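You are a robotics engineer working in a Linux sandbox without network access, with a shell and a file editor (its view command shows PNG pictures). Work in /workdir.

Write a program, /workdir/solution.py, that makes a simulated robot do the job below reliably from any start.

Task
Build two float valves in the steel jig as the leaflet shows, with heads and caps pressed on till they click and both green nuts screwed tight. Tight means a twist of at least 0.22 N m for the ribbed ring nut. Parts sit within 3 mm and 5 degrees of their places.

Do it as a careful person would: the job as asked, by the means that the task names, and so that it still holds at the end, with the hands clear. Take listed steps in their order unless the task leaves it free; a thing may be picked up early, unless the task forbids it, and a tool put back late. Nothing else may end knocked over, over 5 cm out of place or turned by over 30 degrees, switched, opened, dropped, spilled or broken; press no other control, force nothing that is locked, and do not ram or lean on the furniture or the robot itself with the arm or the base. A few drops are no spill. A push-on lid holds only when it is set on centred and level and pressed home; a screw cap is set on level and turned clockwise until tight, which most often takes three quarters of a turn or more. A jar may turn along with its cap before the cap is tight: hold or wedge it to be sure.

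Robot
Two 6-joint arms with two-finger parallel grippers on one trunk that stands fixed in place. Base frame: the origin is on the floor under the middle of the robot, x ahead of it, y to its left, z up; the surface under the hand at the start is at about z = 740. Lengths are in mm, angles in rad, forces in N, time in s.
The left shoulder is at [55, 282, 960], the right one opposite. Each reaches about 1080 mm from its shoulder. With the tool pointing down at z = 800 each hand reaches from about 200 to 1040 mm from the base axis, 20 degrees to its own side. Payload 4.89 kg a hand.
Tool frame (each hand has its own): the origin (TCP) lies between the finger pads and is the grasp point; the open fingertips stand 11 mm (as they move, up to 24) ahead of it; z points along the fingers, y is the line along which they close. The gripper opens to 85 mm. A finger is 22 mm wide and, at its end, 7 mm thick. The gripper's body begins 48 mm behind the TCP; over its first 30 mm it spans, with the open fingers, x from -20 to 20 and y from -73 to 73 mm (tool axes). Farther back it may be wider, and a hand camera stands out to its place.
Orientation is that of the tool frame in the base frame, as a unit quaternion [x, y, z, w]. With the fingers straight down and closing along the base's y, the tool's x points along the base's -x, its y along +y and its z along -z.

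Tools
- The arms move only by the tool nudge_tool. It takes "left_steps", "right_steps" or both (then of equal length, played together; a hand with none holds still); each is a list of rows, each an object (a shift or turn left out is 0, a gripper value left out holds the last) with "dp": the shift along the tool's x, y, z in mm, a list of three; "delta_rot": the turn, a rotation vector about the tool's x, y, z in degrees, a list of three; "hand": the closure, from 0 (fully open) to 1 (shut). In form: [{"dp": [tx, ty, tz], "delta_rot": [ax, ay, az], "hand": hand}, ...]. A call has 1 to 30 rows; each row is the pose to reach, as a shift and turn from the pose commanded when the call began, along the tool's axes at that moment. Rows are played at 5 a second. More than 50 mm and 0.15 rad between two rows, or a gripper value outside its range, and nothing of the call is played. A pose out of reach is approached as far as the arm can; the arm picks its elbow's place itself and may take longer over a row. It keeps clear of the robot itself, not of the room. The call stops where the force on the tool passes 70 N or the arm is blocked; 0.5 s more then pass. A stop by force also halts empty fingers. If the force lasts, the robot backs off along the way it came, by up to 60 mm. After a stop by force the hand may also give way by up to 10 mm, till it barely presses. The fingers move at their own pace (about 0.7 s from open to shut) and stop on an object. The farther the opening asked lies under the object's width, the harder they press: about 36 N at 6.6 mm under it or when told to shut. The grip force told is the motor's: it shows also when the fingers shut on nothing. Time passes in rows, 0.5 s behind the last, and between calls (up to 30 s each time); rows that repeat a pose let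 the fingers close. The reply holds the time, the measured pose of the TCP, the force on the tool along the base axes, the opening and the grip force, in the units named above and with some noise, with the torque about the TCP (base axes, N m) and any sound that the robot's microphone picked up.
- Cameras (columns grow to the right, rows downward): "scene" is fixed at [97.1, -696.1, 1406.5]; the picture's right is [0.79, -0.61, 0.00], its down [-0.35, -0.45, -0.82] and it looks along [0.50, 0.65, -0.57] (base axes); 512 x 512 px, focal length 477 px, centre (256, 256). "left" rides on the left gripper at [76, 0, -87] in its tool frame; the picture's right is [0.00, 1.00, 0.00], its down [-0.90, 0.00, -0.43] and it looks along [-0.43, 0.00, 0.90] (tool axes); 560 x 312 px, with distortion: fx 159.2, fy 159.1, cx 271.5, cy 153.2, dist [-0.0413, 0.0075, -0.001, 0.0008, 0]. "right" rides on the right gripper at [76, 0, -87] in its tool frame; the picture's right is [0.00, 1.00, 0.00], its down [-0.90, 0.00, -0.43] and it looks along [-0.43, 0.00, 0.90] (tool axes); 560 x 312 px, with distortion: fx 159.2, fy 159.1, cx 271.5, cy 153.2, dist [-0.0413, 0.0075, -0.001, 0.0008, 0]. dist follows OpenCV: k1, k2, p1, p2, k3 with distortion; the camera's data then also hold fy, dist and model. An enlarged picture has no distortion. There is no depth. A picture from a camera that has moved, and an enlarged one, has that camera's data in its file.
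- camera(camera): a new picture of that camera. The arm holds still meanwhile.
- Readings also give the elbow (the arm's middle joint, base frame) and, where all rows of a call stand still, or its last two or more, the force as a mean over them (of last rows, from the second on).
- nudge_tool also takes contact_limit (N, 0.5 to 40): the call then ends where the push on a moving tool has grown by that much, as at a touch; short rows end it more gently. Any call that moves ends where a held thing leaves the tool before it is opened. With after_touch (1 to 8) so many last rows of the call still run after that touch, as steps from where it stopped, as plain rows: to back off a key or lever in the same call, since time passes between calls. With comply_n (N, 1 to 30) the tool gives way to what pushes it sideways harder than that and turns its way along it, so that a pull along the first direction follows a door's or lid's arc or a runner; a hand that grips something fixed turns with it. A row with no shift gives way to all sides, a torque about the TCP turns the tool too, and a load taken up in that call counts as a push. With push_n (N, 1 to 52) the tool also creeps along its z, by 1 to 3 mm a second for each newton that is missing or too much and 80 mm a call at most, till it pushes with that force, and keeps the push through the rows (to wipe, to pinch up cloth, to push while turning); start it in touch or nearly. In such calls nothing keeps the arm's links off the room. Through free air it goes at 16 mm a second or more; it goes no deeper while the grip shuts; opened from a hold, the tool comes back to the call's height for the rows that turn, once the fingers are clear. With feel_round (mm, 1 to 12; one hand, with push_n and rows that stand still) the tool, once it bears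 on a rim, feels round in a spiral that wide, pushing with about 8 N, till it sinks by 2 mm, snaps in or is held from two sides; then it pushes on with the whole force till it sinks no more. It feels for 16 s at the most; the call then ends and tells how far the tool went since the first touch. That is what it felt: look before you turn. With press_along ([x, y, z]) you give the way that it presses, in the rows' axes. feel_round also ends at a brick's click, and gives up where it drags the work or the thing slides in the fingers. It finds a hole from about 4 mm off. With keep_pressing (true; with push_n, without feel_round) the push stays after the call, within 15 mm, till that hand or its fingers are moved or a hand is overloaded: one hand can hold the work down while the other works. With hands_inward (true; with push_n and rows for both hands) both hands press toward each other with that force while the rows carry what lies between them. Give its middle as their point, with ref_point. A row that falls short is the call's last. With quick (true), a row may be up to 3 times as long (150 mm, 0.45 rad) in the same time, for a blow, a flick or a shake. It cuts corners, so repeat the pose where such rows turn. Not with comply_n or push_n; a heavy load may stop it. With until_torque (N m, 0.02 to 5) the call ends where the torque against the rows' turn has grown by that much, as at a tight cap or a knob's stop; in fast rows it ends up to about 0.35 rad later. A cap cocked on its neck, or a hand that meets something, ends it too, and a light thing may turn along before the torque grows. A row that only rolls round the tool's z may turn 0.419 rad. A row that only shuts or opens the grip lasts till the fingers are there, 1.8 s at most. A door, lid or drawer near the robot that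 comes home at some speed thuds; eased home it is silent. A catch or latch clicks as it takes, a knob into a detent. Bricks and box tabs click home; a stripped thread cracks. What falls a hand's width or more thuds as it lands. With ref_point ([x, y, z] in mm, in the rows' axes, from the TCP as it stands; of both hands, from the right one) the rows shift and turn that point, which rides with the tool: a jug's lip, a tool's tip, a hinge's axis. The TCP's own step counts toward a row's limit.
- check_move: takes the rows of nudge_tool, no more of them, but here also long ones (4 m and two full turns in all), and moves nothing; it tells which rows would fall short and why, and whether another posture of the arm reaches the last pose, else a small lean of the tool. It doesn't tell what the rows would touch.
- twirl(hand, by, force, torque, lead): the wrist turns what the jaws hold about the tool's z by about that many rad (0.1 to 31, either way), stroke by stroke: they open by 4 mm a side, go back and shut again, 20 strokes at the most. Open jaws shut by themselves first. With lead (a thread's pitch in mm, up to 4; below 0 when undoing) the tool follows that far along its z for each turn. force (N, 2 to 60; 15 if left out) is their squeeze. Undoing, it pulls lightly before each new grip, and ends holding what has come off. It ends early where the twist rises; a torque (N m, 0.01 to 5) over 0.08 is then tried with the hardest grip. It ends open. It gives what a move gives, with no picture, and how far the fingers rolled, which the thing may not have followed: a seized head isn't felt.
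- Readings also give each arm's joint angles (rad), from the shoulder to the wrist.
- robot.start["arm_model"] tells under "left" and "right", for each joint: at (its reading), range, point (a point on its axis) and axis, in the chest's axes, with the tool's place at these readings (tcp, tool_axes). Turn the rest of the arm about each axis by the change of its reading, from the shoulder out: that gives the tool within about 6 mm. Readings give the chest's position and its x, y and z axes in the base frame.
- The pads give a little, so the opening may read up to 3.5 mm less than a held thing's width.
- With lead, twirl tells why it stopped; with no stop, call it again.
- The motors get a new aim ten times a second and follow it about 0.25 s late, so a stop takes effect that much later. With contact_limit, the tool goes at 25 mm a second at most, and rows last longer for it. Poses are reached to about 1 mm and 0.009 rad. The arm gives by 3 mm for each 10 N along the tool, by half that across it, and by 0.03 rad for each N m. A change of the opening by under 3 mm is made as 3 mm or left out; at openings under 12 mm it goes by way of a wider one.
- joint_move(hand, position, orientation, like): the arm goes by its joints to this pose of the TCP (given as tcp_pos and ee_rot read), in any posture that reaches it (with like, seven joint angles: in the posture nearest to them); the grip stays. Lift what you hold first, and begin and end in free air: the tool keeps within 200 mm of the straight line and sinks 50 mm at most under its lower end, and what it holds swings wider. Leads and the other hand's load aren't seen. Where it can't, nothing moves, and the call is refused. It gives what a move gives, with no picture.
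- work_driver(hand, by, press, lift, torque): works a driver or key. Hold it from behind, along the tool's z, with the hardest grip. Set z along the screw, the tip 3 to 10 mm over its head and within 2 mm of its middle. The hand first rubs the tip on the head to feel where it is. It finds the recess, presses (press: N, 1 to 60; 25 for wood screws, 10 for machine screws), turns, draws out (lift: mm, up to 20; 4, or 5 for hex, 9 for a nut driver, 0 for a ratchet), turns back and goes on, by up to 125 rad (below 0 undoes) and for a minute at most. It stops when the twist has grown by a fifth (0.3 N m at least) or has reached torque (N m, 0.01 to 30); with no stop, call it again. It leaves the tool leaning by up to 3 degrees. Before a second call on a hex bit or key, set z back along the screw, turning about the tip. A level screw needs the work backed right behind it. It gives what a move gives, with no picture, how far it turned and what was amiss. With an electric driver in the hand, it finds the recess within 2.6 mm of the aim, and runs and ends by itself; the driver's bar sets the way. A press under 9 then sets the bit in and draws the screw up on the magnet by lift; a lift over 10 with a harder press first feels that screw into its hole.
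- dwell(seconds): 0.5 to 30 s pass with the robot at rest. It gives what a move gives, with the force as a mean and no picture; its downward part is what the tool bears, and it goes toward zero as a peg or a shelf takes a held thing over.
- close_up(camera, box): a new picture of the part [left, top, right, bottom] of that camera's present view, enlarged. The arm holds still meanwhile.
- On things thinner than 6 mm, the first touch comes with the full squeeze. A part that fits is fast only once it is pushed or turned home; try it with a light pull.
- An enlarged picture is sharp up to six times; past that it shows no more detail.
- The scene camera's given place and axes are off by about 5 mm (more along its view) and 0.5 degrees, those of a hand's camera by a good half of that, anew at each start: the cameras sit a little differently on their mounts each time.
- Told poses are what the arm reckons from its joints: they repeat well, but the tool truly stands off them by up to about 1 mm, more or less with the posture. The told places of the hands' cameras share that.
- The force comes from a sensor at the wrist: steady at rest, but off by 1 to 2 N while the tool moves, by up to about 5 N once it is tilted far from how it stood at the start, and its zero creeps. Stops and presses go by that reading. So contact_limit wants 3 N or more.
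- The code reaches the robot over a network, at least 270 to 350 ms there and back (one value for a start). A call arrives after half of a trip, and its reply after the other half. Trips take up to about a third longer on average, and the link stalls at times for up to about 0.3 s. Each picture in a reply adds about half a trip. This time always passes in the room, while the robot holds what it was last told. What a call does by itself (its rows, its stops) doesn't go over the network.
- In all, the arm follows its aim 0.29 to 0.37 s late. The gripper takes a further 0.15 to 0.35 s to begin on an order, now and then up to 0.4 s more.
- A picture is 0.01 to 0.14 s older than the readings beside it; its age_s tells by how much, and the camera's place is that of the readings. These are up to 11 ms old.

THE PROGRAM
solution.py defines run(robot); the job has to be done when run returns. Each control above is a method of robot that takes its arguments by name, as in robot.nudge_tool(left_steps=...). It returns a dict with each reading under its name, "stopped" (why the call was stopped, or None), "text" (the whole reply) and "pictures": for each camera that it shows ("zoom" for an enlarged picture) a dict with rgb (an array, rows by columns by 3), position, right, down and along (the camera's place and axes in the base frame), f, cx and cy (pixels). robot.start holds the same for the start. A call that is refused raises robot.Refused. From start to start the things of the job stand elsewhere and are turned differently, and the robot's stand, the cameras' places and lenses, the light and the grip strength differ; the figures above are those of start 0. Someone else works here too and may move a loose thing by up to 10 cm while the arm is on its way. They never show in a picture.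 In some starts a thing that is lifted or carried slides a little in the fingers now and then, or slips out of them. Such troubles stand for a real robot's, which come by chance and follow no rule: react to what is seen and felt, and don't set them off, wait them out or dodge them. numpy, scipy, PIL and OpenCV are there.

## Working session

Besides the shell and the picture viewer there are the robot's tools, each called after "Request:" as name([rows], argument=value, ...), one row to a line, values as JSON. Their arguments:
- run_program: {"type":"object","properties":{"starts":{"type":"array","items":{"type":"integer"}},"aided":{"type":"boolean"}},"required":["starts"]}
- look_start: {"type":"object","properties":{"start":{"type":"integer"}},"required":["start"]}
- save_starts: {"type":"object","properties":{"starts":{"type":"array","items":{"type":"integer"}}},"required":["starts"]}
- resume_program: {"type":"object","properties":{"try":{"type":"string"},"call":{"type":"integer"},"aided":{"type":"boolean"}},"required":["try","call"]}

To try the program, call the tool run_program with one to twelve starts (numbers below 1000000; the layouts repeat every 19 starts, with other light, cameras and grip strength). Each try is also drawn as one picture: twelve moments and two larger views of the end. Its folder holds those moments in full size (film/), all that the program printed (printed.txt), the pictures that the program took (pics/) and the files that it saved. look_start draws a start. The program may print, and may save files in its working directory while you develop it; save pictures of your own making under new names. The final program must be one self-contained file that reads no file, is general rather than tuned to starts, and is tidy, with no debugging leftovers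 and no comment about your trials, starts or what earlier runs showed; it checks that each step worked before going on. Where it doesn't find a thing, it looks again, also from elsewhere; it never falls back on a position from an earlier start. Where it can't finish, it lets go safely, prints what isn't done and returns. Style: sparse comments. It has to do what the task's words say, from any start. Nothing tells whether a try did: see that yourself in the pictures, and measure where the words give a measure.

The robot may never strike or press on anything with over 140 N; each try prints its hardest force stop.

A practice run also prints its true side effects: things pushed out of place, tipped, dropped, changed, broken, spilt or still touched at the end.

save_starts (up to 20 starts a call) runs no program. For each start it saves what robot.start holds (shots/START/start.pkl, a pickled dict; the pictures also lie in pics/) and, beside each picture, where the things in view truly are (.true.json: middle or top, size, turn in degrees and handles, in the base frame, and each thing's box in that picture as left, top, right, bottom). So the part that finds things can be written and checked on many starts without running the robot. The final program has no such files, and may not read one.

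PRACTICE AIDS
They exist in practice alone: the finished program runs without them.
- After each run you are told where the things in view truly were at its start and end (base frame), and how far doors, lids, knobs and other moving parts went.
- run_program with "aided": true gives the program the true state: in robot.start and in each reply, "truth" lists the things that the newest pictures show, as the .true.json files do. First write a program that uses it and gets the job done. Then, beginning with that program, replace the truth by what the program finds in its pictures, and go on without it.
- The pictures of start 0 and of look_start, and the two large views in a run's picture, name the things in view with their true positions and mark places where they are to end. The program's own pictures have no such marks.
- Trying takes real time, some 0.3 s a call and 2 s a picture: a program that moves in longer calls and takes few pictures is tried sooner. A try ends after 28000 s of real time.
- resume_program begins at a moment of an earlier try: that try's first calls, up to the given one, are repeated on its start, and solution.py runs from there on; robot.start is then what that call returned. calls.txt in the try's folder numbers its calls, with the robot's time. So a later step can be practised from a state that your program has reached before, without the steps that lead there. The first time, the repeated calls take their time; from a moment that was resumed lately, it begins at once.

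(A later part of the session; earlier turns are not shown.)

```bash
cd /workdir && cat src/30_find.py
```

```text
def find_board(image, origin, step, halves, yaws, open_back=False):
    """How well a bright rectangle fits into a level map at best, and the pose of its middle."""
    count = int(norm(halves) / step) + 6
    cells = grid(*[np.arange(-count, count + 1) * step] * 2).reshape(2 * count + 1, -1, 2)
    best = 0, None
    for yaw in yaws:
        local = cells @ turn(Z, yaw)[:2, :2]
        beyond = (np.abs(local) - halves).max(-1)
        inside, outside = beyond < 0, (beyond > 0) & (beyond < 15) & ((local[..., 0] < halves[0]) | (not open_back))
        kernel = inside / inside.sum() - outside / outside.sum()
        _, score, _, (i, j) = cv2.minMaxLoc(cv2.filter2D(image, -1, kernel, borderType=cv2.BORDER_CONSTANT))
        if score > best[0]:
            best = score, Pose(origin + [i * step, j * step, 0], turn(Z, yaw))
    return best


def find_jig(view):
    """The pose of the point between the sockets' tops, if the view shows the steel plate."""
    step, origin = 3, view.camera.p * [1, 1, 0] + [-150, -390, PLATE_TOP]
    steel = view.flatten(view.share("pale"), origin, step, (200, 260))
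    score, pose = find_board(steel, origin, step, PLATE.halves[0, :2], range(-87, 90, 3))
    if score < 0.7:
        return None
    plate = fit(Thing(PLATE, pose @ Pose(-PLATE.middle * X)), [view], reach=6, freedom=(10, 10, 0.01, 0.01, 0.01, 5))
    return Pose([*plate.middle[:2], JIG_TOP], plate.pose.R)


def calibrate(hand, views, jig):
    """Finds how the camera sits on the hand, and where the sockets are, from views at several turns."""
    places = np.array([slide(Thing(SOCKETS, jig), [view], level_shifts(14)).pose.p[:2] for view in views])
    slopes = np.array([np.c_[np.eye(2), -view.tool.R[:2, :2]] for view in views])
    weights = np.ones(len(views))
    for _ in range(8):
        x = np.linalg.lstsq(np.vstack(slopes * weights[:, None, None]), (places * weights[:, None]).ravel())[0]
        weights = 1 / np.hypot(2, norm(slopes @ x - places, axis=1))
    hand.mount = hand.mount.shifted([*x[2:], 0])
    sockets = Thing(SOCKETS, Pose([*x[:2], JIG_TOP], jig.R))
    for reach in (4, 1.5):
        fit(sockets, views, reach=reach, freedom=(10, 10, 10, 0.01, 0.01, 2), remount=hand)
    return sockets


class Hull:
    """For each cell of a box, which share of the views sees a colour there."""
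    STEP = 3

    def __init__(self, views, images, low, high):
        self.low = np.array(low, float)
        nx, ny, nz = ((high - self.low) / self.STEP).astype(int) + 1
        sums = np.zeros((nz, ny, nx, 2), np.float32)
        for view, image in zip(views, images):
            for k in range(nz):
                origin = self.low + Z * k * self.STEP
                corners = (view.footprint(origin[2]) - origin[:2]) / self.STEP
                (i, j), (m, n) = (np.clip(end, 0, (nx, ny)).astype(int) for end in (corners.min(0), corners.max(0) + 1))
                if m > i and n > j:
                    sums[k, j:n, i:m] += view.flatten(image, origin + [i * self.STEP, j * self.STEP, 0], self.STEP, (m - i, n - j))
        self.values, self.known = sums[..., 0] / np.maximum(sums[..., 1], 1e-3), ramp(sums[..., 1], 0, 2)
        self.votes = (2 * self.values ** 2 - 1) * self.known

    def vote(self, points, weights):
        """The mean vote of the known cells at these points, from -1 to 1."""
        cells = 0
        for k, count in zip((2, 1, 0), self.votes.shape):
            cell = (points[..., k] - np.float32(self.low[k] - self.STEP / 2)) / np.float32(self.STEP)
            cells = cells * count + np.clip(cell, 0, count - 1, out=cell).astype(np.int32)
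        return dot(self.votes.take(cells), weights) / dot(0.85 * self.known.take(cells) + 0.15, weights)

    def places(self, mask):
        return self.low + np.argwhere(mask)[:, ::-1] * self.STEP


def find_leaflet(views, low, high):
    """The leaflet, from the pale strip that its lower end makes on the bench."""
    hull = Hull(views, [evidence(view, "pale", []) for view in views], [*low[:2], MAT + 12], np.r_[high[:2], MAT + 12])
    score, strip = find_board(hull.values[0] ** 2, hull.low, Hull.STEP, (25, 210), range(-30, 31), open_back=True)
    if score < 0.45:
        return None
    leaflet = Thing(LEAFLET, strip @ Pose([-29, 0, -12], turn(Y, -60)))
    return fit(leaflet, views, reach=9, freedom=(10, 10, 1, 0.3, 1, 3))


def find_holders(views, low, high, parts):
    """The beige cups and pegs on the mats."""
    images, holders = [evidence(view, "beige", []) for view in views], []
    for z in (MAT + 36, MAT + 7):
        hull = Hull(views, images, [*low[:2], z], np.r_[high[:2], z])
        solid = cv2.dilate((hull.values * hull.known > 0.45)[0].astype(np.uint8), np.ones((3, 3)))
        _, _, stats, centres = cv2.connectedComponentsWithStats(solid)
        for centre in centres[np.abs(stats[:, cv2.CC_STAT_AREA] - 220) < 200] * Hull.STEP + hull.low[:2]:
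            things = [Thing(shape, Pose([*centre, MAT])) for shape in HOLDERS]
            seen, others = views_of_thing(things[0], views), things[0].neighbours(parts)
            for thing in things:
                slide(thing, seen, level_shifts(12), others)
                fit(thing, seen, others, reach=2.5, freedom=(5, 5, 0.5, 0.01, 0.01, 0.01))
            best = max(things, key=lambda thing: (thing.support - 0.3) * np.sqrt(thing.expected))
            if best.support > 0.45 and not any(overlap(best, other) for other in holders):
                holders.append(best)
    return holders


def spread(points, count):
    """Indices of so many points that lie far from each other."""
    chosen, gaps = [0], np.inf
    while len(chosen) < min(count, len(points)):
        gaps = np.minimum(gaps, norm(points - points[chosen[-1]], axis=1))
        chosen.append(gaps.argmax())
    return chosen


@lru_cache(maxsize=None)
def probes(shape):
    """Points just inside a shape and round it, from its middle, and the way out at the latter."""
    low, high = shape.cloud.min(0) - 7, shape.cloud.max(0) + 7
    points = grid(*(np.arange(a, b, 1.3) for a, b in zip(low, high)))
    gaps = shape.distance(points)
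    inside, outside = points[(gaps < -0.6) & (gaps > -3)], points[np.abs(gaps - 6) < 0.6]
    normals = unit(np.stack([shape.distance(outside + d) - shape.distance(outside - d) for d in np.eye(3)], -1))
    outward = dot(normals[:, :2], unit(outside[:, :2])) > -0.1
    outside, normals = outside[outward], normals[outward]
    chosen = spread(outside, 70)
    return inside[spread(inside, 60)] - shape.middle, outside[chosen] - shape.middle, normals[chosen]


def guesses(shape, hull, seeds, rng):
    """Resting poses that fill the hull and leave its surroundings empty, grouped by place, best first."""
    inside, outside, normals = (x.astype(np.float32) for x in probes(shape))
    tilts = np.radians([0] * 6 + [180] * 2 + [20, 45, 60, 120, 160] * 4 + [90] * 16)
    angles = rng.uniform(-np.pi, np.pi, (len(seeds), len(tilts), 3))
    angles[..., 1] = tilts
    R = Rotation.from_euler("ZYZ", angles.reshape(-1, 3)).as_matrix().reshape(len(seeds), -1, 3, 3)
    along = rng.uniform(-0.45, 0.45, R.shape[:2] + (1,)) * shape.height * R[..., 2]
    places = (seeds[:, None] + along) * [1, 1, 0] + MAT * Z
    for scale in (1, 1, 0.8, 0.6, 0.6, 0.4, 0.3, 0.2, 0.15):
        noise = rng.normal(0, scale, (10, *R.shape[:2], 7))
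        noise *= rng.random(noise.shape[:3] + (1,)) < [0.8, 0.8, 0.8, 0.6, 0.5, 0.5, 0.5]
        noise[0] = 0
        twist = noise[..., 4:] * [8 / shape.size, 8 / shape.size, 0.7]
        twist[..., :2] *= (R[..., 2:, 2] < 0.99999) | (scale < 0.35)
        R = R @ Rotation.from_rotvec(twist.reshape(-1, 3)).as_matrix().reshape(twist.shape + (3,))
        places = places + noise[..., :3] * [6, 6, 2] + R[..., 2] * [1, 1, 0] * noise[..., 3:4] * shape.height / 8
        places[..., 2] = np.clip(places[..., 2], hull.low[2], hull.low[2] + 18)
        back = R.swapaxes(-1, -2).astype(np.float32)
        body = inside @ back
        middles = (places - Z * (body[..., 2:].min(-2) - 1.5)).astype(np.float32)
        filled = hull.vote(body + middles[..., None, :], np.ones(len(inside)))
        scores = (filled - hull.vote(outside @ back + middles[..., None, :], 1 - (back[..., 2] @ normals.T) ** 2)) / 2
        tops = scores.max(0)
        rows = np.argsort(-tops.max(1))[:max(25, int(0.8 * len(tops))), None]
        columns = np.argsort(-tops, 1)[rows[:, 0], :max(8, int(0.75 * tops.shape[1]))]
        R, places, middles, scores = (x[scores.argmax(0)[rows, columns], rows, columns] for x in (R, places, middles, scores))
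    spots = []
    for index in zip(*np.unravel_index(np.argsort(-scores, None)[:(scores > 0.15).sum()], scores.shape)):
        thing = Thing(shape, Pose(middles[index] - R[index] @ shape.middle, R[index]))
        thing.filling = scores[index]
        spot = next((spot for spot in spots if norm(spot[0].middle - thing.middle) < 12 + 0.5 * shape.size), None)
        if spot is None:
            spots.append([thing])
        elif len(spot) < 3 and not any(alike(thing, other) for other in spot):
            spot.append(thing)
    return spots


def alike(a, b):
    turned = a.shape is HEAD and angle(a.pose.R[:, 0], b.pose.R[:, 0]) > 45
    return not turned and 90 - abs(90 - angle(a.pose.axis, b.pose.axis)) < np.degrees(12 / a.shape.size)


def flipped(thing, views):
    other = Thing(thing.shape, thing.pose.turned(turn(thing.pose.R[:, 0], 180), thing.middle))
    return slide(other, views, np.outer(np.arange(-11, 11.1), other.pose.axis))


def stood_up(thing, views):
    other = thing.stood_on([*thing.middle[:2], thing.cloud[:, 2].min() + 2])
    return slide(other, views, grid(*[np.arange(-4.5, 4.6, 1.5)] * 2, np.arange(-8, 8.1, 2)))


def spout_turned(head, views):
    """The head turned about its axis till its spout covers what is pale in all views."""
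    rolls = np.arange(0, 360, 6)
    spout = np.vstack([line(a, b, 3) + Y * side for a, b in zip(HEAD.PATH[1:], HEAD.PATH[2:]) for side in (-3.5, 0, 3.5)])
    points = np.array([head.pose @ (spout @ turn(Z, roll).T) for roll in rolls])
    pale = np.mean([sample(view.share("pale"), view.project(points)) for view in views], axis=0)
    scores = (pale ** 2 * (points[..., 2] > TABLE)).mean(1)
    roll = rolls[(scores + np.roll(scores, 1) + np.roll(scores, -1)).argmax()]
    return Thing(HEAD, Pose(head.pose.p, head.pose.R @ turn(Z, roll)))


def seam(ring, views):
    """How plainly a float's seam shows at its place, which is nearer to the top."""
    ridges, out = [], circle(120)
    for view in views:
        facing = out[out @ unit((ring.pose.inv() @ view.camera.p) * [1, 1, 0]) > 0.6] * FLOAT.radius
        tones = sample(view.tones, view.project(ring.pose @ (facing + np.arange(31, 36.5, 0.35)[:, None, None] * Z)))
        ridges.append(norm(tones[3:-3] - (tones[:-6] + tones[6:]) / 2, axis=-1).mean(1).max())
    return np.mean(ridges)


def leaning(tube, leaflet):
    """The poses in which a tube rests its top on the leaflet, from about the same foot."""
    foot = np.r_[tube.pose.p[:2], MAT + 4]
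    gap = (leaflet.pose.inv() @ foot)[2] - 10
    if not 5 < gap < TUBE.height - 5 or leaflet.distance(foot) > gap + 15:
        return []
    R = turn(Y, 90 + np.degrees(np.arcsin(gap / TUBE.height)))
    return [Thing(TUBE, Pose(foot, leaflet.pose.R @ turn(Z, aside) @ R)) for aside in range(-60, 61, 10)]


def best_fit(things, views, others=(), reach=5):
    """The best of some guesses at a thing's pose, either way up; things mostly stand upright."""
    def fitted(thing):
        return fit(thing, views, others, reach, freedom=(10, 10, 5, 20, 20, 30))

    def merit(thing):
        sunk = max(TABLE - 2 - thing.cloud[:, 2].min(), 0)
        return (thing.support - 0.25 + 0.05 * (thing.tilt < 28) - 0.05 * sunk) * np.sqrt(thing.expected)
    best = max(map(fitted, things), key=merit)
    if best.support < 0.3:
        return best
    things = [best, fitted(flipped(best, views))]
    if best.shape is CAP:
        return max(things, key=lambda cap: plainness(cap, views, others) + 2 * len(views) * (cap.tilt < 28))
    if best.shape is FLOAT:
        return max(things, key=lambda ring: seam(ring, views) * (1 + (ring.tilt < 28)) * (ring.support > 0.3))
    if best.shape is HEAD:
        things += [fitted(spout_turned(thing, views)) for thing in things]
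    return max(things, key=merit)


def find_again(thing, views, others):
    """A loose part near to where it was last seen; exactly upright on a level if the views agree."""
    best = best_fit([slide(thing.copy(), views, level_shifts(7), others), thing.copy()], views, others)
    if min(best.support, best.latest) < 0.58:
        leans = [Thing(thing.shape, thing.pose.turned(turn(axis, 150 / thing.shape.size + 4), thing.middle))
                 for axis in circle(6)]
        things = [slide(guess, views, level_shifts(12), others) for guess in [stood_up(thing, views), *leans]]
        best = best_fit([best, *things], views, others)
    for level in (MAT, TABLE, PLATE_TOP, MAT + 6):
        if best.tilt < 12 and abs(best.pose.p[2] - level) < 2.5:
            other = fit(best.stood_on([*best.middle[:2], level]), views, others, 2.5, (3, 3, 0.5, 0.01, 0.01, 10))
            if other.support > best.support - 0.03:
                return other
    return best


def views_of_thing(thing, views, count=5):
    """The views that show most of a thing, from directions that differ."""
    seen = np.array([view.shows(thing.cloud[::23], 5).mean() for view in views])
    good = [view for view, part in zip(views, seen) if part > 0.6 * seen.max()]
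    good.sort(key=lambda view: norm(view.camera.p - thing.middle))
    good = good[:count + 2]
    return [good[i] for i in spread(np.array([view.camera.p for view in good]), count)] if good else []


def overlap(a, b):
    near = norm(a.middle - b.middle) < a.shape.size + b.shape.size
    return near and max((a.distance(b.cloud) < 0.3).mean(), (b.distance(a.cloud) < 0.3).mean()) > 0.1


def evidence(view, colour, fixed):
    """Where a view shows a loose thing of that colour, and where it could tell."""
    known = 1 - view.covered([thing for thing in fixed if thing.shape.colour == colour])
    share = view.share(colour)
    if colour == "black":
        share = cv2.dilate(cv2.morphologyEx(share, cv2.MORPH_CLOSE, np.ones((13, 13))), np.ones((3, 3)))
    return np.dstack([share * known, known])


def candidates(shape, count, hull, views, fixed, rng):
    """Fitted poses of a shape at its likeliest places in a hull, each with a rating."""
    layers = (hull.values * hull.known)[2:22 if shape is TUBE else 10]
    plan = (layers.max(0) > (0.65 if shape.colour == "pale" else 0.45)).astype(np.float32)
    near, wide = (cv2.blur(plan, (n, n)) for n in (3, int(shape.radius * 1.3) | 1))
    points = hull.places(((near > 0.6) & (wide < 0.9))[None])
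    seeds = points[np.unique(points // max(shape.radius, 15), axis=0, return_index=True)[1]]
    for spot in guesses(shape, hull, seeds, rng)[:count] if len(seeds) else ():
        first, filling, seen = spot[0], spot[0].filling, views_of_thing(spot[0], views)
        spot += leaning(first, fixed[0]) if shape is TUBE else [stood_up(first, seen)]
        thing = best_fit(spot, seen, reach=9 if shape is TUBE else 5)
        yield thing.support + 0.4 * filling, thing


def find_parts(wanted, views, low, high, fixed):
    """Looks in a box for the wanted shapes; `fixed` things, the leaflet first, are no such parts."""
    rng, found, wanted = np.random.default_rng(len(views)), [], list(wanted)
    for _ in range(2):
        rated = []
        for colour in sorted({shape.colour for shape in wanted}):
            shapes = [shape for shape in PARTS if shape in wanted and shape.colour == colour]
            top = low[2] + 30 + 2 * max(shape.size for shape in shapes)
            hull = Hull(views, [evidence(view, colour, fixed + found) for view in views], low, np.r_[high[:2], top])
            for shape in shapes:
                rated += candidates(shape, 3 + wanted.count(shape), hull, views, fixed, rng)
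        for rating, thing in sorted(rated, key=lambda pair: -pair[0]):
            if rating > 0.73 and thing.shape in wanted and not any(overlap(thing, other) for other in found + fixed):
                found.append(thing)
                wanted.remove(thing.shape)
        note('rated', [(t.shape.name, t.middle.round(), round(t.tilt), round(r, 2)) for r, t in rated if r > 0.6])
    return found
```

```bash
cd /workdir && cat src/40_hand.py src/50_plan.py
```

```text
def roll_between(start, goal):
    return heading((swing(start.axis, goal.axis) @ start.R).T @ goal.R[:, 0])


def between(start, goal, roll, step, step_angle):
    lean = rotvec(swing(start.axis, goal.axis))
    total = np.hypot(np.degrees(norm(lean)), roll)
    n = int(np.ceil(max(norm(goal.p - start.p) / step, total / step_angle, 1e-6)))
    return [Pose(start.p + (goal.p - start.p) * t, spin(lean * t) @ start.R @ turn(Z, roll * t))
            for t in np.arange(1, n + 1) / n]


class Chain:
    """The arm's kinematics, from the model that the robot tells."""
    JOINTS = [0, 1, 3, 4, 5, 6]
    RADIUS = 62

    def __init__(self, start, side):
        model = start["arm_model"][side]
        chest = Pose(start["chest position"], np.array(start["chest axes"]).T)
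        self.at = np.array(model["at"])[self.JOINTS]
        self.range = np.array(model["range"])[self.JOINTS]
        self.points = chest @ np.array(model["point"])[self.JOINTS]
        self.axes = unit(np.array(model["axis"])[self.JOINTS] @ chest.R.T)
        self.tool = chest @ Pose(model["tcp"], np.array(model["tool_axes"]).T)

    def forward(self, q):
        link, points, axes = Pose([0, 0, 0]), [], []
        for point, axis, change in zip(self.points, self.axes, q - self.at):
            points.append(link @ point)
            axes.append(link.R @ axis)
            R = spin(axis * change)
            link = link @ Pose(point - R @ point, R)
        return link @ self.tool, np.array(points), np.array(axes)

    def balls(self, q):
        """Centres of balls that cover the forearm and the wrist."""
        tool, points, _ = self.forward(q)
        corners = [*points[2:5], tool.back(242).p, tool.back(190).p]
        return np.vstack([corners[1:4], *(line(a, b, 50) for a, b in zip(corners, corners[1:]))])

    def solve(self, goal, q):
        for _ in range(25):
            tool, points, axes = self.forward(q)
            miss = np.r_[goal.p - tool.p, 200 * cv2.Rodrigues(goal.R @ tool.R.T)[0].ravel()]
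            if norm(miss) < 1:
                return q
            J = np.vstack([np.cross(axes, tool.p - points).T, 200 * axes.T])
            step = np.linalg.solve(J.T @ J + 50 * np.eye(6), J.T @ miss)
            q = q + step * min(1, 0.4 / np.abs(step).max())
        return None

    def allows(self, q):
        inside = (q > self.range[:, 0] + 0.06).all() and (q < self.range[:, 1] - 0.06).all()
        return inside and abs(np.sin(q[4])) > 0.2 and q[2] > 0.25

    def follow(self, start, goal, q):
        """Joint angles at the goal and the roll (degrees) that gets there within the limits."""
        roll = roll_between(start, goal)
        for pose in between(start, goal, roll, 120, 25)[:-1] + [goal]:
            q = self.solve(pose, q)
            if q is None or not self.allows(np.r_[q[:5], 0]):
                return None
        for extra in (0, 2 * np.pi, -2 * np.pi):
            end = q + np.r_[np.zeros(5), extra * np.sign(self.axes[5] @ self.tool.axis)]
            if self.allows(end):
                return end, roll + np.degrees(extra)
        return None

    def posture(self, goal):
        """Joint angles for a pose, or None if it is out of reach."""
        way = self.follow(self.tool, goal, self.at)
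        return way and way[0]


class Hand:
    def __init__(self, robot, side):
        self.robot, self.side = robot, side
        self.sign = 1 if side == "left" else -1
        self.chain = Chain(robot.start, side)
        self.lens = {key: robot.start["pictures"][side][key] for key in ("position", "f", "cx", "cy", "dist")}
        self.mount, self.balance = MOUNT, np.ones(3)
        self.bias = self.shift = np.zeros(3)
        self.held = self.grip = self.width = None
        self.sounds = []
        self.read(robot.start)
        self.bias = self.lens["position"] - self.pose @ MOUNT.p
        self.aim = self.pose = self.pose.shifted(self.bias)

    def align(self, by):
        """Shifts this hand's idea of the base frame."""
        self.shift, self.bias = self.shift + by, self.bias + by
        self.aim, self.pose = self.aim.shifted(by), self.pose.shifted(by)

    @property
    def load(self):
        return Thing(self.held.shape, self.pose @ self.held.pose)

    @property
    def body(self):
        return Thing(gripper(round(self.opening)), self.pose)

    def read(self, reply):
        def get(name):
            return np.array(reply[f"{self.side}_{name}"], float)
        self.pose = Pose(get("tcp_pos") + self.bias, Rotation.from_quat(get("ee_rot")).as_matrix())
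        self.q = get("joint angles")[Chain.JOINTS]
        self.opening, self.squeeze = float(get("opening")), float(get("gripper_force"))
        self.force, self.torque = get("wrist_force"), get("wrist_torque")
        self.sounds += [reply["heard"]] if reply.get("heard") else []
        note_reply(self, reply)
        return reply

    def call(self, control, **arguments):
        try:
            return getattr(self.robot, control)(**arguments)
        except self.robot.Refused as refusal:
            raise Trouble(f"the robot refused {control}: {refusal}") from None

    def play(self, poses, opening=None, **options):
        rows = []
        for pose in poses:
            row = self.aim.inv() @ pose
            rows.append({"dp": row.p.tolist(), "delta_rot": np.degrees(rotvec(row.R)).tolist()})
            if opening is not None:
                rows[-1]["hand"] = float(np.clip(1 - opening / 85, 0, 1))
        stopped = self.read(self.call("nudge_tool", **{self.side + "_steps": rows}, **options))["stopped"]
        self.aim = poses[-1]
        off = self.aim.inv() @ self.pose
        if stopped or "push_n" in options or norm(off.p) > 5 or norm(rotvec(off.R)) > 0.04:
            self.aim = self.pose
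        self.check_hold()
        return stopped

    def route(self, goals, step, step_angle=8):
        """The poses on the way through the goals, leg by leg."""
        legs, at, q = [], self.aim, self.q
        for goal in goals:
            way = self.chain.follow(at, goal, q)
            if way is None:
                raise OutOfReach(f"the {self.side} arm can't reach {goal.p.round()}")
            q, roll = way
            rolls_only = norm(goal.p - at.p) < 1e-6 and angle(at.axis, goal.axis) < 1e-3
            legs.append(between(at, goal, roll, step, 2 * step_angle if rolls_only else step_angle))
            at = goal
        return legs

    def reaches(self, goal):
        return self.chain.follow(self.aim, goal, self.q) is not None

    def move(self, *goals, opening=None, step=45):
        poses = [pose for leg in self.route(goals, step) for pose in leg + leg[-1:]]
        poses += poses[-1:]
        while poses:
            n = next((i for i, pose in enumerate(poses[:30]) if norm(rotvec(self.aim.R.T @ pose.R)) > 2.7), 30)
            part, poses = poses[:n], poses[n:]
            stopped = self.play(part, opening)
            if stopped or norm(self.pose.p - part[-1].p) > 12:
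                raise Lost(f"the {self.side} arm was stopped: {stopped}", self.pose.p)

    def settle(self, goal):
        """Goes to a pose in free air, to within the joints' stiction."""
        for _ in range(4):
            off = goal.inv() @ self.pose
            if norm(off.p[:2]) < 0.45 and abs(off.p[2]) < 0.8 and norm(rotvec(off.R)) < 0.005:
                break
            self.aim = self.pose
            self.move(goal, step=15)
        self.aim = self.pose

    def feel(self, goal, limit, step=5):
        """Goes slowly toward a pose; tells whether a touch ended the move."""
        poses = self.route([goal], step)[0]
        return any(self.play(poses[i:i + 30], contact_limit=limit) for i in range(0, len(poses), 30))

    def jaws(self, opening):
        self.play([self.aim] * 2, opening)

    def close_on(self, width):
        """Tells whether the fingers have met something of that width."""
        self.jaws(max(width - 12, 0))
        return abs(self.opening - width + 0.7) < 3 and self.squeeze > 5

    def release(self, opening):
        self.held = self.width = None
        self.jaws(opening)

    def check_hold(self):
        if self.held and (self.squeeze < 5 or self.opening < self.width - 5):
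            lost, self.held, self.width = self.load, None, None
            raise Slipped(lost)

    def twirl(self, by, torque):
        """Screws what the jaws hold; tells how far they rolled and whether the torque was reached."""
        reply = self.read(self.call("twirl", hand=self.side, by=by, force=25, torque=torque, lead=np.sign(by) * 2.0))
        self.aim = self.pose
        return abs(reply["fingers rolled"]), "torque asked" in (reply["stopped"] or "")

    def snap(self, box):
        picture = self.call("close_up", camera=self.side, box=[int(v) for v in box])["pictures"]["zoom"]
        return View(picture, self)

    def look(self, point, size):
        """An enlarged picture that shows about `size` mm round a point."""
        lens = self.lens
        x, y, depth = (self.pose @ self.mount).inv() @ point
        depth = max(depth, 30)
        r2 = min((x * x + y * y) / depth ** 2, 3)
        f = lens["f"] * (1 + lens["dist"][0] * r2 + lens["dist"][1] * r2 ** 2) / depth
        half = np.clip(size / 2 * f * np.sqrt(1 + r2), 26, 150)
        u = np.clip(lens["cx"] + f * x, half, 560 - half)
        v = np.clip(lens["cy"] + f * y, half, 312 - half)
        return self.snap([u - half, v - half, u + half, v + half])


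# The width that the pads meet, the place on the part's axis, and how far the fingertips reach past it.
HOLDS = {
    TUBE: {"top": [(22, 170, 28)], "side": [(22, h, 9) for h in (100, 118, 82, 66)], "bottom": [(20.8, 0, 25)]},
    COLLAR: {"top": [(33.8, 24, 16)], "side": [(33.8, 12, 10)]},
    GUARD: {"top": [(57, 36, 18)], "side": [(57, 18, 12)], "bottom": [(57, 0, 18)]},
    FLOAT: {"top": [(48.6, 50, 16)], "side": [(48.6, 15, 12)], "bottom": [(48.6, 0, 16)]},
    FILTER: {"top": [(12.4, 44, 9)], "side": [(13.2, h, 5.5) for h in (17, 9, 1)], "bottom": [(13.2, 0, 16)]},
    HEAD: {"top": [(40, 52, 13)], "side": [(40, 50, 10), (42, 30, 10)], "bottom": [(29.8, 0, 12)]},
    DIAPHRAGM: {"top": [(11.5, 13.7, 8)], "side": [(31.8, 2, 8)], "bottom": [(31.8, 0, 5)]},
    INSERT: {"top": [(22, 27, 16)], "side": [(37, 0, 10)], "bottom": [(37, 0, 10)]},
    NUT: {"top": [(49.4, 16, 13)], "side": [(49.4, 8, 12)], "bottom": [(49.4, 0, 12)]},
    CAP: {"top": [(28.8, 16, 12)], "side": [(28.8, 8, 9)], "bottom": [(28.8, 0, 12)]},
}
# The tool's lean from the part's axis, its roll, and what that costs.
STANCES = {
    "top": [(0, 0, 0)],
    "side": [(lean, roll, cost + roll / 3) for lean, cost in ((90, 100), (75, 103), (60, 120), (105, 120), (120, 145))
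             for roll in (0, 180)],
    "bottom": [(180, 0, 220)],
}
Grip = namedtuple("Grip", "kind width depth pose cost opening")
CRUISE = JIG_TOP + 15


@lru_cache(maxsize=None)
def grips(shape):
    """All ways to hold a shape, each with the tool's pose in the shape's frame."""
    found = []
    for kind, holds in HOLDS[shape].items():
        for (rank, (width, height, full)), (lean, roll, cost) in product(enumerate(holds), STANCES[kind]):
            for depth, around in product((full, 0.68 * full), range(0, 360, 10 if kind == "side" else 6)):
                R = turn(Z, around) @ turn(Y, -lean) @ DOWN @ turn(Z, roll)
                pose = Pose(Z * height, R).back(tip_ahead(width) - depth)
                if shape is not HEAD or gripper(round(width + 4)).distance(pose.inv() @ shape.cloud[::3]).min() > 0:
                    own = cost + 6 * rank + 18 * (depth < full)
                    found += [Grip(kind, width, depth, pose, own + more, width + slack) for slack, more in ((13, 0), (7, 12))]
    return found


def yaw_of(R):
    return heading(-(swing(R[:, 2], -Z) @ R)[:, 0])


def lowest(pose, opening, held=None):
    points = gripper(round(opening)).cloud
    points = np.vstack([points, held.cloud]) if held else points
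    return (points @ pose.R[2]).min() + pose.p[2]


class Room:
    """What a hand has to keep clear of: things, and balls that cover the other arm."""
    FAR = 30

    def __init__(self, hand, things, balls):
        self.hand, self.balls = hand, balls
        self.tree = cKDTree(np.vstack([thing.cloud for thing in things]), balanced_tree=False, compact_nodes=False)

    def gap(self, pose, opening, held=None):
        """How near the gripper, and what it holds, come to anything."""
        body, back = gripper(round(opening)), pose.inv()
        near = back @ self.tree.data[self.tree.query_ball_point(pose @ [10, 0, -75], 115 + self.FAR)]
        gap = min(body.distance(near).min(initial=self.FAR), body.distance(back @ self.balls).min() - Chain.RADIUS)
        if held:
            gap = min(gap, self.tree.query(pose @ held.cloud[::7], distance_upper_bound=self.FAR)[0].min())
        return gap

    def arm_gap(self, q):
        balls = self.hand.chain.balls(q)
        gaps = (self.tree.query(balls, distance_upper_bound=Chain.RADIUS + self.FAR)[0].min(), balls[:, 2].min() - MAT,
                norm(balls[:, None] - self.balls, axis=-1).min() - Chain.RADIUS)
        return min(gaps) - Chain.RADIUS

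    def passable(self, goals, opening):
        """Whether the way through the goals is free; it may be narrow only over its ends."""
        hand, q = self.hand, self.hand.q
        try:
            poses = [pose for leg in hand.route(goals, 20) for pose in leg]
        except OutOfReach:
            return False
        ends = [(end.p[:2], min(self.gap(end, opening, hand.held) - 1.5, 6)) for end in (hand.aim, goals[-1])]
        for pose in poses:
            margin = min(18, *(gap + 0.25 * norm(pose.p[:2] - place) for place, gap in ends))
            q = hand.chain.solve(pose, q)
            if q is None or self.gap(pose, opening, hand.held) < margin or self.arm_gap(q) < 5:
                return False
        return True

    def way(self, goal, opening, middle):
        """The first free way to a pose, or None."""
        for vias in detours(self.hand.aim, goal, middle, lambda pose: lowest(pose, opening, self.hand.held)):
            goals = [via for via, last in zip(vias, [self.hand.aim] + vias) if not same(via, last) and not same(via, goal)]
            if self.passable(goals + [goal], opening):
                return goals + [goal]
        return None

    def best_grip(self, thing, extra=lambda grip, pose: 0):
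        """The cheapest grip on a thing that the hand can reach from above, with its whole cost."""
        floor = MAT if thing.cloud[:, 2].min() > MAT - 2.5 else TABLE
        options = []
        for grip in grips(thing.shape):
            if -thing.pose.R[2] @ grip.pose.axis > np.cos(np.radians(55)):
                pose = thing.pose @ grip.pose
                cost = grip.cost + 0.02 * angle(pose.axis, -Z) ** 2 + 0.06 * abs(yaw_of(pose.R)) + extra(grip, pose)
                options.append((cost, grip, pose))
        best, least = None, np.inf
        for cost, grip, pose in sorted(options, key=lambda option: option[0]):
            if cost >= least:
                break
            tips = min(lowest(pose, opening) for opening in (grip.width, grip.opening))
            gap = self.gap(pose, grip.opening)
            cost += 4 * max(MAT + 1 - tips, 0) + 6 * max(9 - gap, 0)
            if tips < floor + 0.3 or gap < 1 or cost >= least:
                continue
            above = [pose.back(by) for by in (15, 30, 50, approach(thing, grip))]
            cost += 8 * max(min(gap, 9) - min(self.gap(step, grip.opening) for step in above), 0)
            postures = [self.hand.chain.posture(step) for step in (pose, above[-1].back(15))] if cost < least else [None]
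            if all(q is not None and self.arm_gap(q) > 8 for q in postures):
                best, least = grip, cost
        return best, least


def approach(thing, grip):
    """How far back from a grip the fingertips are well clear of the thing."""
    if grip.kind == "side":
        return grip.depth + thing.shape.radius + 30
    return tip_ahead(grip.opening) - (grip.pose.inv() @ thing.shape.cloud)[:, 2].min() + 30


def centred(pose):
    """A part's pose in the tool after the pads have pushed its axis into the plane between them."""
    return Pose(pose.p * [1, 0, 1], swing(pose.axis, unit(pose.axis * [1, 0, 1])) @ pose.R)


def same(a, b):
    return norm(a.p - b.p) < 1 and norm(a.R - b.R) < 0.01


def detours(start, goal, middle, bottom):
    """Ways between two poses: straight; up, across and down; nearer to the middle; and then at random."""
    if min(bottom(start), bottom(goal)) > CRUISE or norm(goal.p - start.p) < 110:
        yield []
    base = max(end.p[2] + CRUISE - bottom(end) for end in (start, goal))
    for pull in (0, 0.3, 0.6):
        for z in np.arange(max(base, min(start.p[2], goal.p[2])), 1190, 35):
            a, b = (Pose([*end.p[:2] + pull * (middle - end.p)[:2], z if pull else max(z, end.p[2])], end.R)
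                    for end in (start, goal))
            yield from ([a, b], [a, Pose(b.p, a.R), b], [a, Pose(a.p, b.R), b])
    rng = np.random.default_rng(0)
    for spread in np.linspace(30, 130, 200):
        a, b = (end.shifted(rng.normal(0, spread, 3) + Z * spread / 2) for end in (start, goal))
        c = Pose(middle + rng.normal(0, spread, 3), down(yaw_of(goal.R)))
        vias = [a, c, b] if rng.random() < 0.5 else [a, b]
        if min(via.p[2] for via in vias) > base:
            yield vias
```

```bash
cd /workdir && cat src/55_bench.py && sed -n 1,215p src/60_job.py
```

```text
# How far ahead of the jig and to each side of it the cameras look over the bench.
SURVEYS = [((-60, 80, 220), (110, 270, 430)), ((-200, 0, 150), (0, 190, 350, 520))]


class Valve:
    def __init__(self, name, socket):
        self.name, self.parts = name, {SOCKET: socket}

    @property
    def top(self):
        """The point on the valve's axis at the height of its highest part."""
        return max((part.top for part in self.parts.values()), key=lambda point: point[2])

    def is_under(self, thing):
        return norm((thing.middle - self.top)[:2]) < 25 and thing.top[2] > JIG_TOP


class Bench:
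    """Knows where things are, and moves the hands among them."""

    def __init__(self, robot):
        self.hands = [Hand(robot, "left"), Hand(robot, "right")]
        self.jig = self.leaflet = None
        self.fixed, self.loose, self.valves = [], [], []
        self.surveys = cycle(SURVEYS)

    def other(self, hand):
        return self.hands[hand is self.hands[0]]

    def hand_at(self, place):
        return self.hands[int(place[1] < self.jig.p[1])]

    def things(self):
        return self.fixed + self.loose + [part for valve in self.valves for part in valve.parts.values()]

    def near(self, hand, thing):
        """What may hide a thing from a hand's camera."""
        return thing.neighbours(self.things() + [self.other(hand).body])

    def room(self, hand, but=None):
        other = self.other(hand)
        bodies = [other.body] + ([other.load] if other.held and not but else [])
        return Room(hand, [thing for thing in self.things() if thing is not but] + bodies, other.chain.balls(other.q))

    def home(self, hand):
        return Pose(self.jig.p + [-70, hand.sign * 330, 250], DOWN)

    def travel(self, hand, goal, opening=None):
        middle = self.jig.p + [-50, hand.sign * 150, 250]
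        goals = self.room(hand).way(goal, max(hand.opening, opening or 0), middle)
        if not goals:
            raise OutOfReach(f"the {hand.side} arm has no free way to {goal.p.round()}")
        note("way", hand.side, [g.p.round() for g in goals])
        hand.move(*goals, opening=opening)

    def try_travel(self, hand, goal, opening=None):
        if hand.chain.posture(goal) is None or self.room(hand).gap(goal, max(hand.opening, opening or 0), hand.held) < 8:
            return False
        try:
            self.travel(hand, goal, opening)
        except OutOfReach:
            return False
        return True

    def park(self, hand):
        if norm(hand.aim.p - self.home(hand).p) > 20:
            self.travel(hand, self.home(hand))

    def look_round(self, hand, thing, pose, shifts, count, opening=None):
        """Views of a thing from the first few places round a pose that are free."""
        views = []
        for shift in shifts:
            if len(views) < count and self.try_travel(hand, pose @ Pose(shift), opening):
                views.append(hand.look(thing.middle, 2 * thing.shape.size + 30))
        if not views:
            raise OutOfReach(f"the {hand.side} hand can't get to look at the {thing.shape.name}")
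        return views

    def learn_jig(self):
        """Finds the jig with each hand, and from it how the cameras sit."""
        for hand in self.hands[::-1]:
            other = self.other(hand)
            other.move(Pose([560, other.sign * 380, 1080], DOWN))
            for x, y in ((660, 0), (560, 0), (660, 150), (560, -150), (760, 100)):
                hand.move(Pose([x, hand.sign * (40 + y) - 35, 1060], DOWN))
                view = hand.snap([130, 20, 420, 180])
                hand.balance = view.white_balance()
                jig = find_jig(view)
                if jig and self.calibrate(hand, jig):
                    break
            else:
                raise Trouble("the jig was not found")
        self.fixed = [Thing(PLATE, self.jig @ Pose([-60, 0, PLATE_TOP - JIG_TOP]))]
        self.valves = [Valve(hand.side, Thing(SOCKET, self.jig @ pose)) for hand, (_, pose) in zip(self.hands, SOCKETS.members)]

    def calibrate(self, hand, jig):
        views = []
        for R, distance in ((DOWN, 260), (turn(X, -25 * hand.sign) @ DOWN, 200), (turn(Y, -25) @ DOWN, 175),
                            (down(90), 150), (DOWN, 150), (down(-90), 150)):
            pose = Pose(jig.p, R).back(distance)
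            if hand.reaches(pose):
                hand.move(pose)
                views += [hand.look(jig @ [0, y, 0], 80) for y in (60, -60)]
        hand.mount = MOUNT
        sockets = calibrate(hand, views, jig) if len(views) >= 6 else None
        note("calibrated", hand.side, len(views), sockets and (sockets.pose.p, sockets.support), hand.mount.p - MOUNT.p)
        if not sockets or sockets.support < 0.3:
            return False
        self.jig = self.jig or Pose([*sockets.pose.p[:2], JIG_TOP], sockets.pose.R)
        hand.align(self.jig.p - sockets.pose.p)
        return True

    def sweep(self, hand, spots):
        """Wide views from above these spots; the hand leans to see those that it can't get over."""
        views = []
        self.park(self.other(hand))
        for x, y in spots:
            for lean, z in ((0, 1010), (0, 1050), (15, 1010), (30, 990), (40, 960)):
                if self.try_travel(hand, Pose([x - 5.5 * lean, y, z], turn(Y, -lean) @ DOWN), 85):
                    views.append(hand.snap([135, 22, 409, 175]))
                    break
        return views

    def survey(self):
        """Looks over the whole bench, each time from other places."""
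        views, (rows, columns) = [], next(self.surveys)
        for hand in self.hands:
            spots = [self.jig.p[:2] + [x, hand.sign * y] for i, x in enumerate(rows) for y in columns[::(-1) ** i]]
            views += self.sweep(hand, spots)
        low, high = self.jig.p[:2] + [min(rows) - 160, -max(columns) - 210], self.jig.p[:2] + [400, max(columns) + 210]
        low = np.r_[low, TABLE]
        first = self.leaflet is None
        if first:
            self.leaflet = find_leaflet(views, low, high)
            if self.leaflet is None:
                raise Trouble("the leaflet was not found")
            self.fixed.insert(0, self.leaflet)
        self.update(views, low, high)
        if first:
            self.fixed += find_holders(views, low, high, self.loose)

    def search(self, place):
        """Looks again at the bench round a place."""
        hand = self.hand_at(place)
        if hand.held:
            hand = self.other(hand)
        spots = [place[:2] + [x, y] for x, y in ((-60, -110), (-60, 110), (0, 0), (70, 110), (70, -110))]
        self.update(self.sweep(hand, spots), np.r_[place[:2] - 170, TABLE], place[:2] + 170)

    def missing(self):
        known = self.things() + [hand.held for hand in self.hands if hand.held]
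        return [shape for shape in PARTS for _ in range(2 - sum(thing.shape is shape for thing in known))]

    def update(self, views, low, high):
        """Forgets the loose parts in a box that are no longer there, and looks for all that are missing."""
        for thing in list(self.loose):
            seen = [view for view in views_of_thing(thing, views) if view.shows(thing.middle, 10)]
            if len(seen) > 1 and (low[:2] < thing.middle[:2]).all() and (thing.middle[:2] < high).all():
                fit(thing, seen, thing.neighbours(self.things()), reach=2.5, freedom=(3, 3, 1, 5, 5, 5))
                if thing.support < 0.45:
                    note("gone", thing.shape.name, thing.middle, thing.support)
                    self.loose.remove(thing)
        if self.missing() and views:
            found = find_parts(self.missing(), views, low, high, [thing for thing in self.things() if thing.shape not in HOLDERS])
            note("found", [(t.shape.name, t.middle.round(), round(t.tilt), round(t.support, 2)) for t in found])
            self.loose += found


STEREO = [(-20, 45, 0), (-20, -45, 0), (0, 0, 0), (25, 35, -10), (25, -35, -10), (0, 0, -40)]


class Picker(Bench):
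    """Picks parts up, and passes them between the hands till one holds them by the top."""

    def __init__(self, robot):
        super().__init__(robot)
        self.failed = []

    def best_grip(self, hand, thing, room=None):
        def extra(grip, pose):
            cost = sum(40 for R in self.failed if norm(pose.R - R) < 0.8)
            if thing.shape is HEAD and grip.kind == "top":
                cost += 0.004 * wrap(yaw_of(grip.pose.R) - 90) ** 2
            return cost
        return (room or self.room(hand, thing)).best_grip(thing, extra)

    def grip_on(self, hand, thing):
        grip = self.best_grip(hand, thing)[0]
        if grip is None:
            raise Lost(f"there is no way to grip the {thing.shape.name}", thing.middle)
        return grip

    def locate(self, hand, thing):
        """Measures a part from near by, on the bench or in the other hand, and returns the views."""
        grip = self.grip_on(hand, thing)
        above = (thing.pose @ grip.pose).back(approach(thing, grip) + 10)
        views, others = self.look_round(hand, thing, above, STEREO, 3, grip.opening), self.near(hand, thing)
        if thing in self.loose:
            seen = find_again(thing, views, others)
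        else:
            seen = fit(slide(thing.copy(), views, level_shifts(3.6), others), views, others, 2.5, (3, 3, 3, 3, 3, 4))
        note_fit("locate", seen, views, others)
        if min(seen.support, seen.latest) > 0.42:
            thing.pose = seen.pose
        elif thing in self.loose:
            raise Lost(f"the {thing.shape.name} has gone from its place", thing.middle)
        return views

    def take(self, hand, thing):
        """Looks at a part and closes the fingers on it."""
        views = self.locate(hand, thing)
        grip = self.grip_on(hand, thing)
        goal = thing.pose @ grip.pose
        note("grip", hand.side, thing.shape.name, grip.kind, grip.depth, grip.opening, goal.p, yaw_of(goal.R), angle(goal.axis, -Z))
        above = goal.back(approach(thing, grip))
        self.travel(hand, above, grip.opening)
        hand.settle(above)
        try:
            if hand.feel(goal, 8, 10) and norm(hand.pose.p - goal.p) > 3.5:
                self.failed.append(goal.R)
                raise Lost(f"the fingers met something at the {thing.shape.name}", thing.middle)
            views, others = views + [hand.look(thing.middle, min(2 * thing.shape.size + 20, 110))], self.near(hand, thing)
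            fit(thing, views, others, reach=1.5, freedom=(1, 1, 1, 1, 1, 2))
            note_fit("take", thing, views, others)
            if thing.latest < 0.3 and thing in self.loose:
                raise Lost(f"the {thing.shape.name} has gone from between the fingers", thing.middle)
            if not hand.close_on(grip.width):
                self.failed.append(goal.R)
                raise Lost(f"the fingers didn't close on the {thing.shape.name}", thing.middle)
        except Lost:
            note("opening", hand.opening)
            hand.jaws(grip.opening)
            hand.move(above, step=20)
            raise
        hand.held, hand.grip, hand.width = Thing(thing.shape, centred(hand.pose.inv() @ thing.pose)), grip, hand.opening

    def lift(self, hand):
        """Draws a part straight back till it is free."""
        room = self.room(hand)
        goals = [hand.aim.back(by) for by in range(45, 200, 15)]
        hand.move(next((goal for goal in goals if room.gap(goal, hand.opening, hand.held) > 8), goals[0]), step=15)

    def fetch(self, shape):
        """Picks up the handiest loose part of a shape, but first one that is perched on a valve."""
        if not any(thing.shape is shape for thing in self.loose):
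            self.survey()
        options = []
        for thing in self.loose:
            if thing.shape is shape:
                hand = self.hand_at(thing.middle)
                cost = self.best_grip(hand, thing)[1]
                if cost == np.inf:
                    hand = self.other(hand)
                    cost = self.best_grip(hand, thing)[1] + 50
                options.append((not any(valve.is_under(thing) for valve in self.valves), cost, hand, thing))
        if not options:
            raise Trouble(f"no {shape.name} was found")
        _, _, hand, thing = min(options, key=lambda option: option[:2])
        self.park(self.other(hand))
        try:
            self.take(hand, thing)
        except Lost:
            self.loose.remove(thing)
            raise
        self.loose.remove(thing)
        self.lift(hand)
        return hand

    def feel_hold(self, hand):
        """Finds how the part lies in the fingers now; it may have slid."""
        load = hand.load
        views = [hand.look(load.middle, 2 * load.shape.size + 25)]
        slide(load, views, np.outer(np.arange(-2, 14.1, 0.7), -Z))
        fit(load, views, reach=2.5, freedom=(0.6, 0.3, 4, 0.5, 2, 2), frame=hand.pose.R)
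        note_fit("hold", load, views, [])
        note("in hand", hand.held.pose.p, (hand.pose.inv() @ load.pose).p, angle(load.pose.axis, hand.load.pose.axis))
        if load.support > 0.3:
            hand.held.pose = hand.pose.inv() @ load.pose

    def offer(self, giver):
        """The pose in which one hand shows its part so that the other can take it from above."""
        taker, room, held = self.other(giver), self.room(giver), giver.held
        turns = [turn(Z, -giver.sign * yaw) @ turn(Y, pitch - 90) @ DOWN @ turn(Z, roll)
                 for yaw in (25, 45, 5, 65) for pitch in (0, 15, 30, -15) for roll in (0, 180, 90, -90)]
        tilts = np.array([angle(R @ held.pose.axis, Z) for R in turns]).round(-1)
        best, least = None, np.inf
        for i in np.argsort(tilts, kind="stable"):
            for x, y, z in ((-125, 0, 130), (-125, 50, 160), (-150, 0, 190)):
                pose = Pose(self.jig.p + [x, -giver.sign * y, z], turns[i])
                if least < 50 + 1.2 * tilts[i] or giver.chain.posture(pose.back(85)) is None:
                    continue
                q = giver.chain.posture(pose)
                if q is not None and min(room.gap(pose, giver.opening, held), room.arm_gap(q)) > 12:
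                    shown = Room(taker, self.things() + [Thing(giver.body.shape, pose)], giver.chain.balls(q))
                    cost = self.best_grip(taker, Thing(held.shape, pose @ held.pose), shown)[1]
                    best, least = (pose, cost) if cost < least else (best, least)
                    break
        if best is None:
            raise Trouble(f"the {held.shape.name} can't be handed over")
        return best

    def hand_over(self, giver):
        taker = self.other(giver)
        self.park(taker)
        self.travel(giver, self.offer(giver))
        self.feel_hold(giver)
        thing = giver.load
        try:
            self.take(taker, thing)
        except Lost as trouble:
            raise Trouble(str(trouble)) from None
        giver.release(giver.grip.opening)
        giver.move(giver.aim.back(giver.grip.depth + thing.shape.radius + 35), step=15)
        return taker

    def hold_by_top(self, shape):
        hand = next((hand for hand in self.hands if hand.held), None) or self.fetch(shape)
        for _ in range(3):
            if hand.grip.kind != "top":
                hand = self.hand_over(hand)
        if hand.grip.kind != "top":
            raise Trouble(f"the {shape.name} can't be turned upright")
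        self.park(self.other(hand))
        return hand

    def set_down(self, hand):
        """Lays the held part on a free spot of the bench."""
        self.park(self.other(hand))
        room, axis = self.room(hand), DOWN @ hand.held.pose.axis
        R = swing(axis, {"top": Z, "side": unit(axis * [1, 1, 0]), "bottom": -Z}[hand.grip.kind]) @ DOWN
        for x, y in product((-180, -230), (150, 260, 40, 370)):
            low = Pose(self.jig.p + [x, hand.sign * y, 0], R)
            low = low.shifted(Z * (TABLE - lowest(low, hand.opening, hand.held)))
            if room.gap(low, 85, hand.held) > 20 and self.try_travel(hand, low.shifted(Z * 30)):
                hand.feel(low.shifted(-Z * 3), 5)
                self.loose.append(hand.load)
                hand.release(hand.grip.opening)
                hand.move(hand.aim.back(60), step=15)
                return
        raise OutOfReach(f"there is no room to lay the {hand.held.shape.name} down")


# The height of each part's lower end in the finished valve, and the part that it goes onto.
SEATS = {TUBE: (757, SOCKET), COLLAR: (806, TUBE), GUARD: (830, TUBE), FLOAT: (833.5, TUBE), FILTER: (895, TUBE),
         HEAD: (909, TUBE), DIAPHRAGM: (952, HEAD), INSERT: (956, HEAD), NUT: (952, INSERT), CAP: (971, INSERT)}
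# How far over its seat a part may come to rest before it is turned or pressed home.
SHORT = {TUBE: 10, HEAD: 14, NUT: 9, CAP: 13}
TIGHT = 0.35


class Job(Picker):
    """Builds the valves, step by step."""

    def spout_error(self, head):
        return wrap(head.yaw - heading(-self.jig.R[:, 1]))

    def upright(self, hand, point, yaw):
        """The tool's pose that stands the held part on a point."""
        R = swing(down(yaw) @ hand.held.pose.axis, Z) @ down(yaw)
        return Pose(point - R @ hand.held.pose.p, R)

    def choose_valve(self, hand):
        """The nearest valve that lacks the held part, and the tool's turn over it."""
        shape, room = hand.held.shape, self.room(hand)
        wish = -self.spout_error(Thing(HEAD, Pose([0, 0, 0], DOWN) @ hand.held.pose)) if shape is HEAD else 0
        for valve in self.valves[::hand.sign]:
            for yaw in sorted(np.r_[wish, -120:121:30], key=lambda yaw: abs(wrap(yaw - wish))) if shape not in valve.parts else ():
                high, low = (self.upright(hand, valve.top + Z * z, yaw) for z in (25, 3))
                postures = [hand.chain.posture(pose) for pose in (high, low)]
                if all(q is not None and room.arm_gap(q) > 5 for q in postures) and room.gap(low, hand.grip.opening) > 3:
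                    return valve, yaw
        raise OutOfReach(f"the {hand.side} hand can't bring the {shape.name} to its valve")

    def aim_at(self, hand, valve, yaw):
        """Measures the held part and its mate, and stops just over the valve."""
        mate = valve.parts[SEATS[hand.held.shape][1]]
        end = Thing(CAP, Pose(mate.top - Z * 12))
        shifts = [(-45, 25, 0), (-45, -25, 0), (-10, 50, 0), (-10, -50, 0), (0, 0, 0)]
        views = self.look_round(hand, end if mate.shape is TUBE else mate, self.upright(hand, valve.top + Z * 25, yaw), shifts, 2)
        self.feel_hold(hand)
        others = self.near(hand, mate)
```

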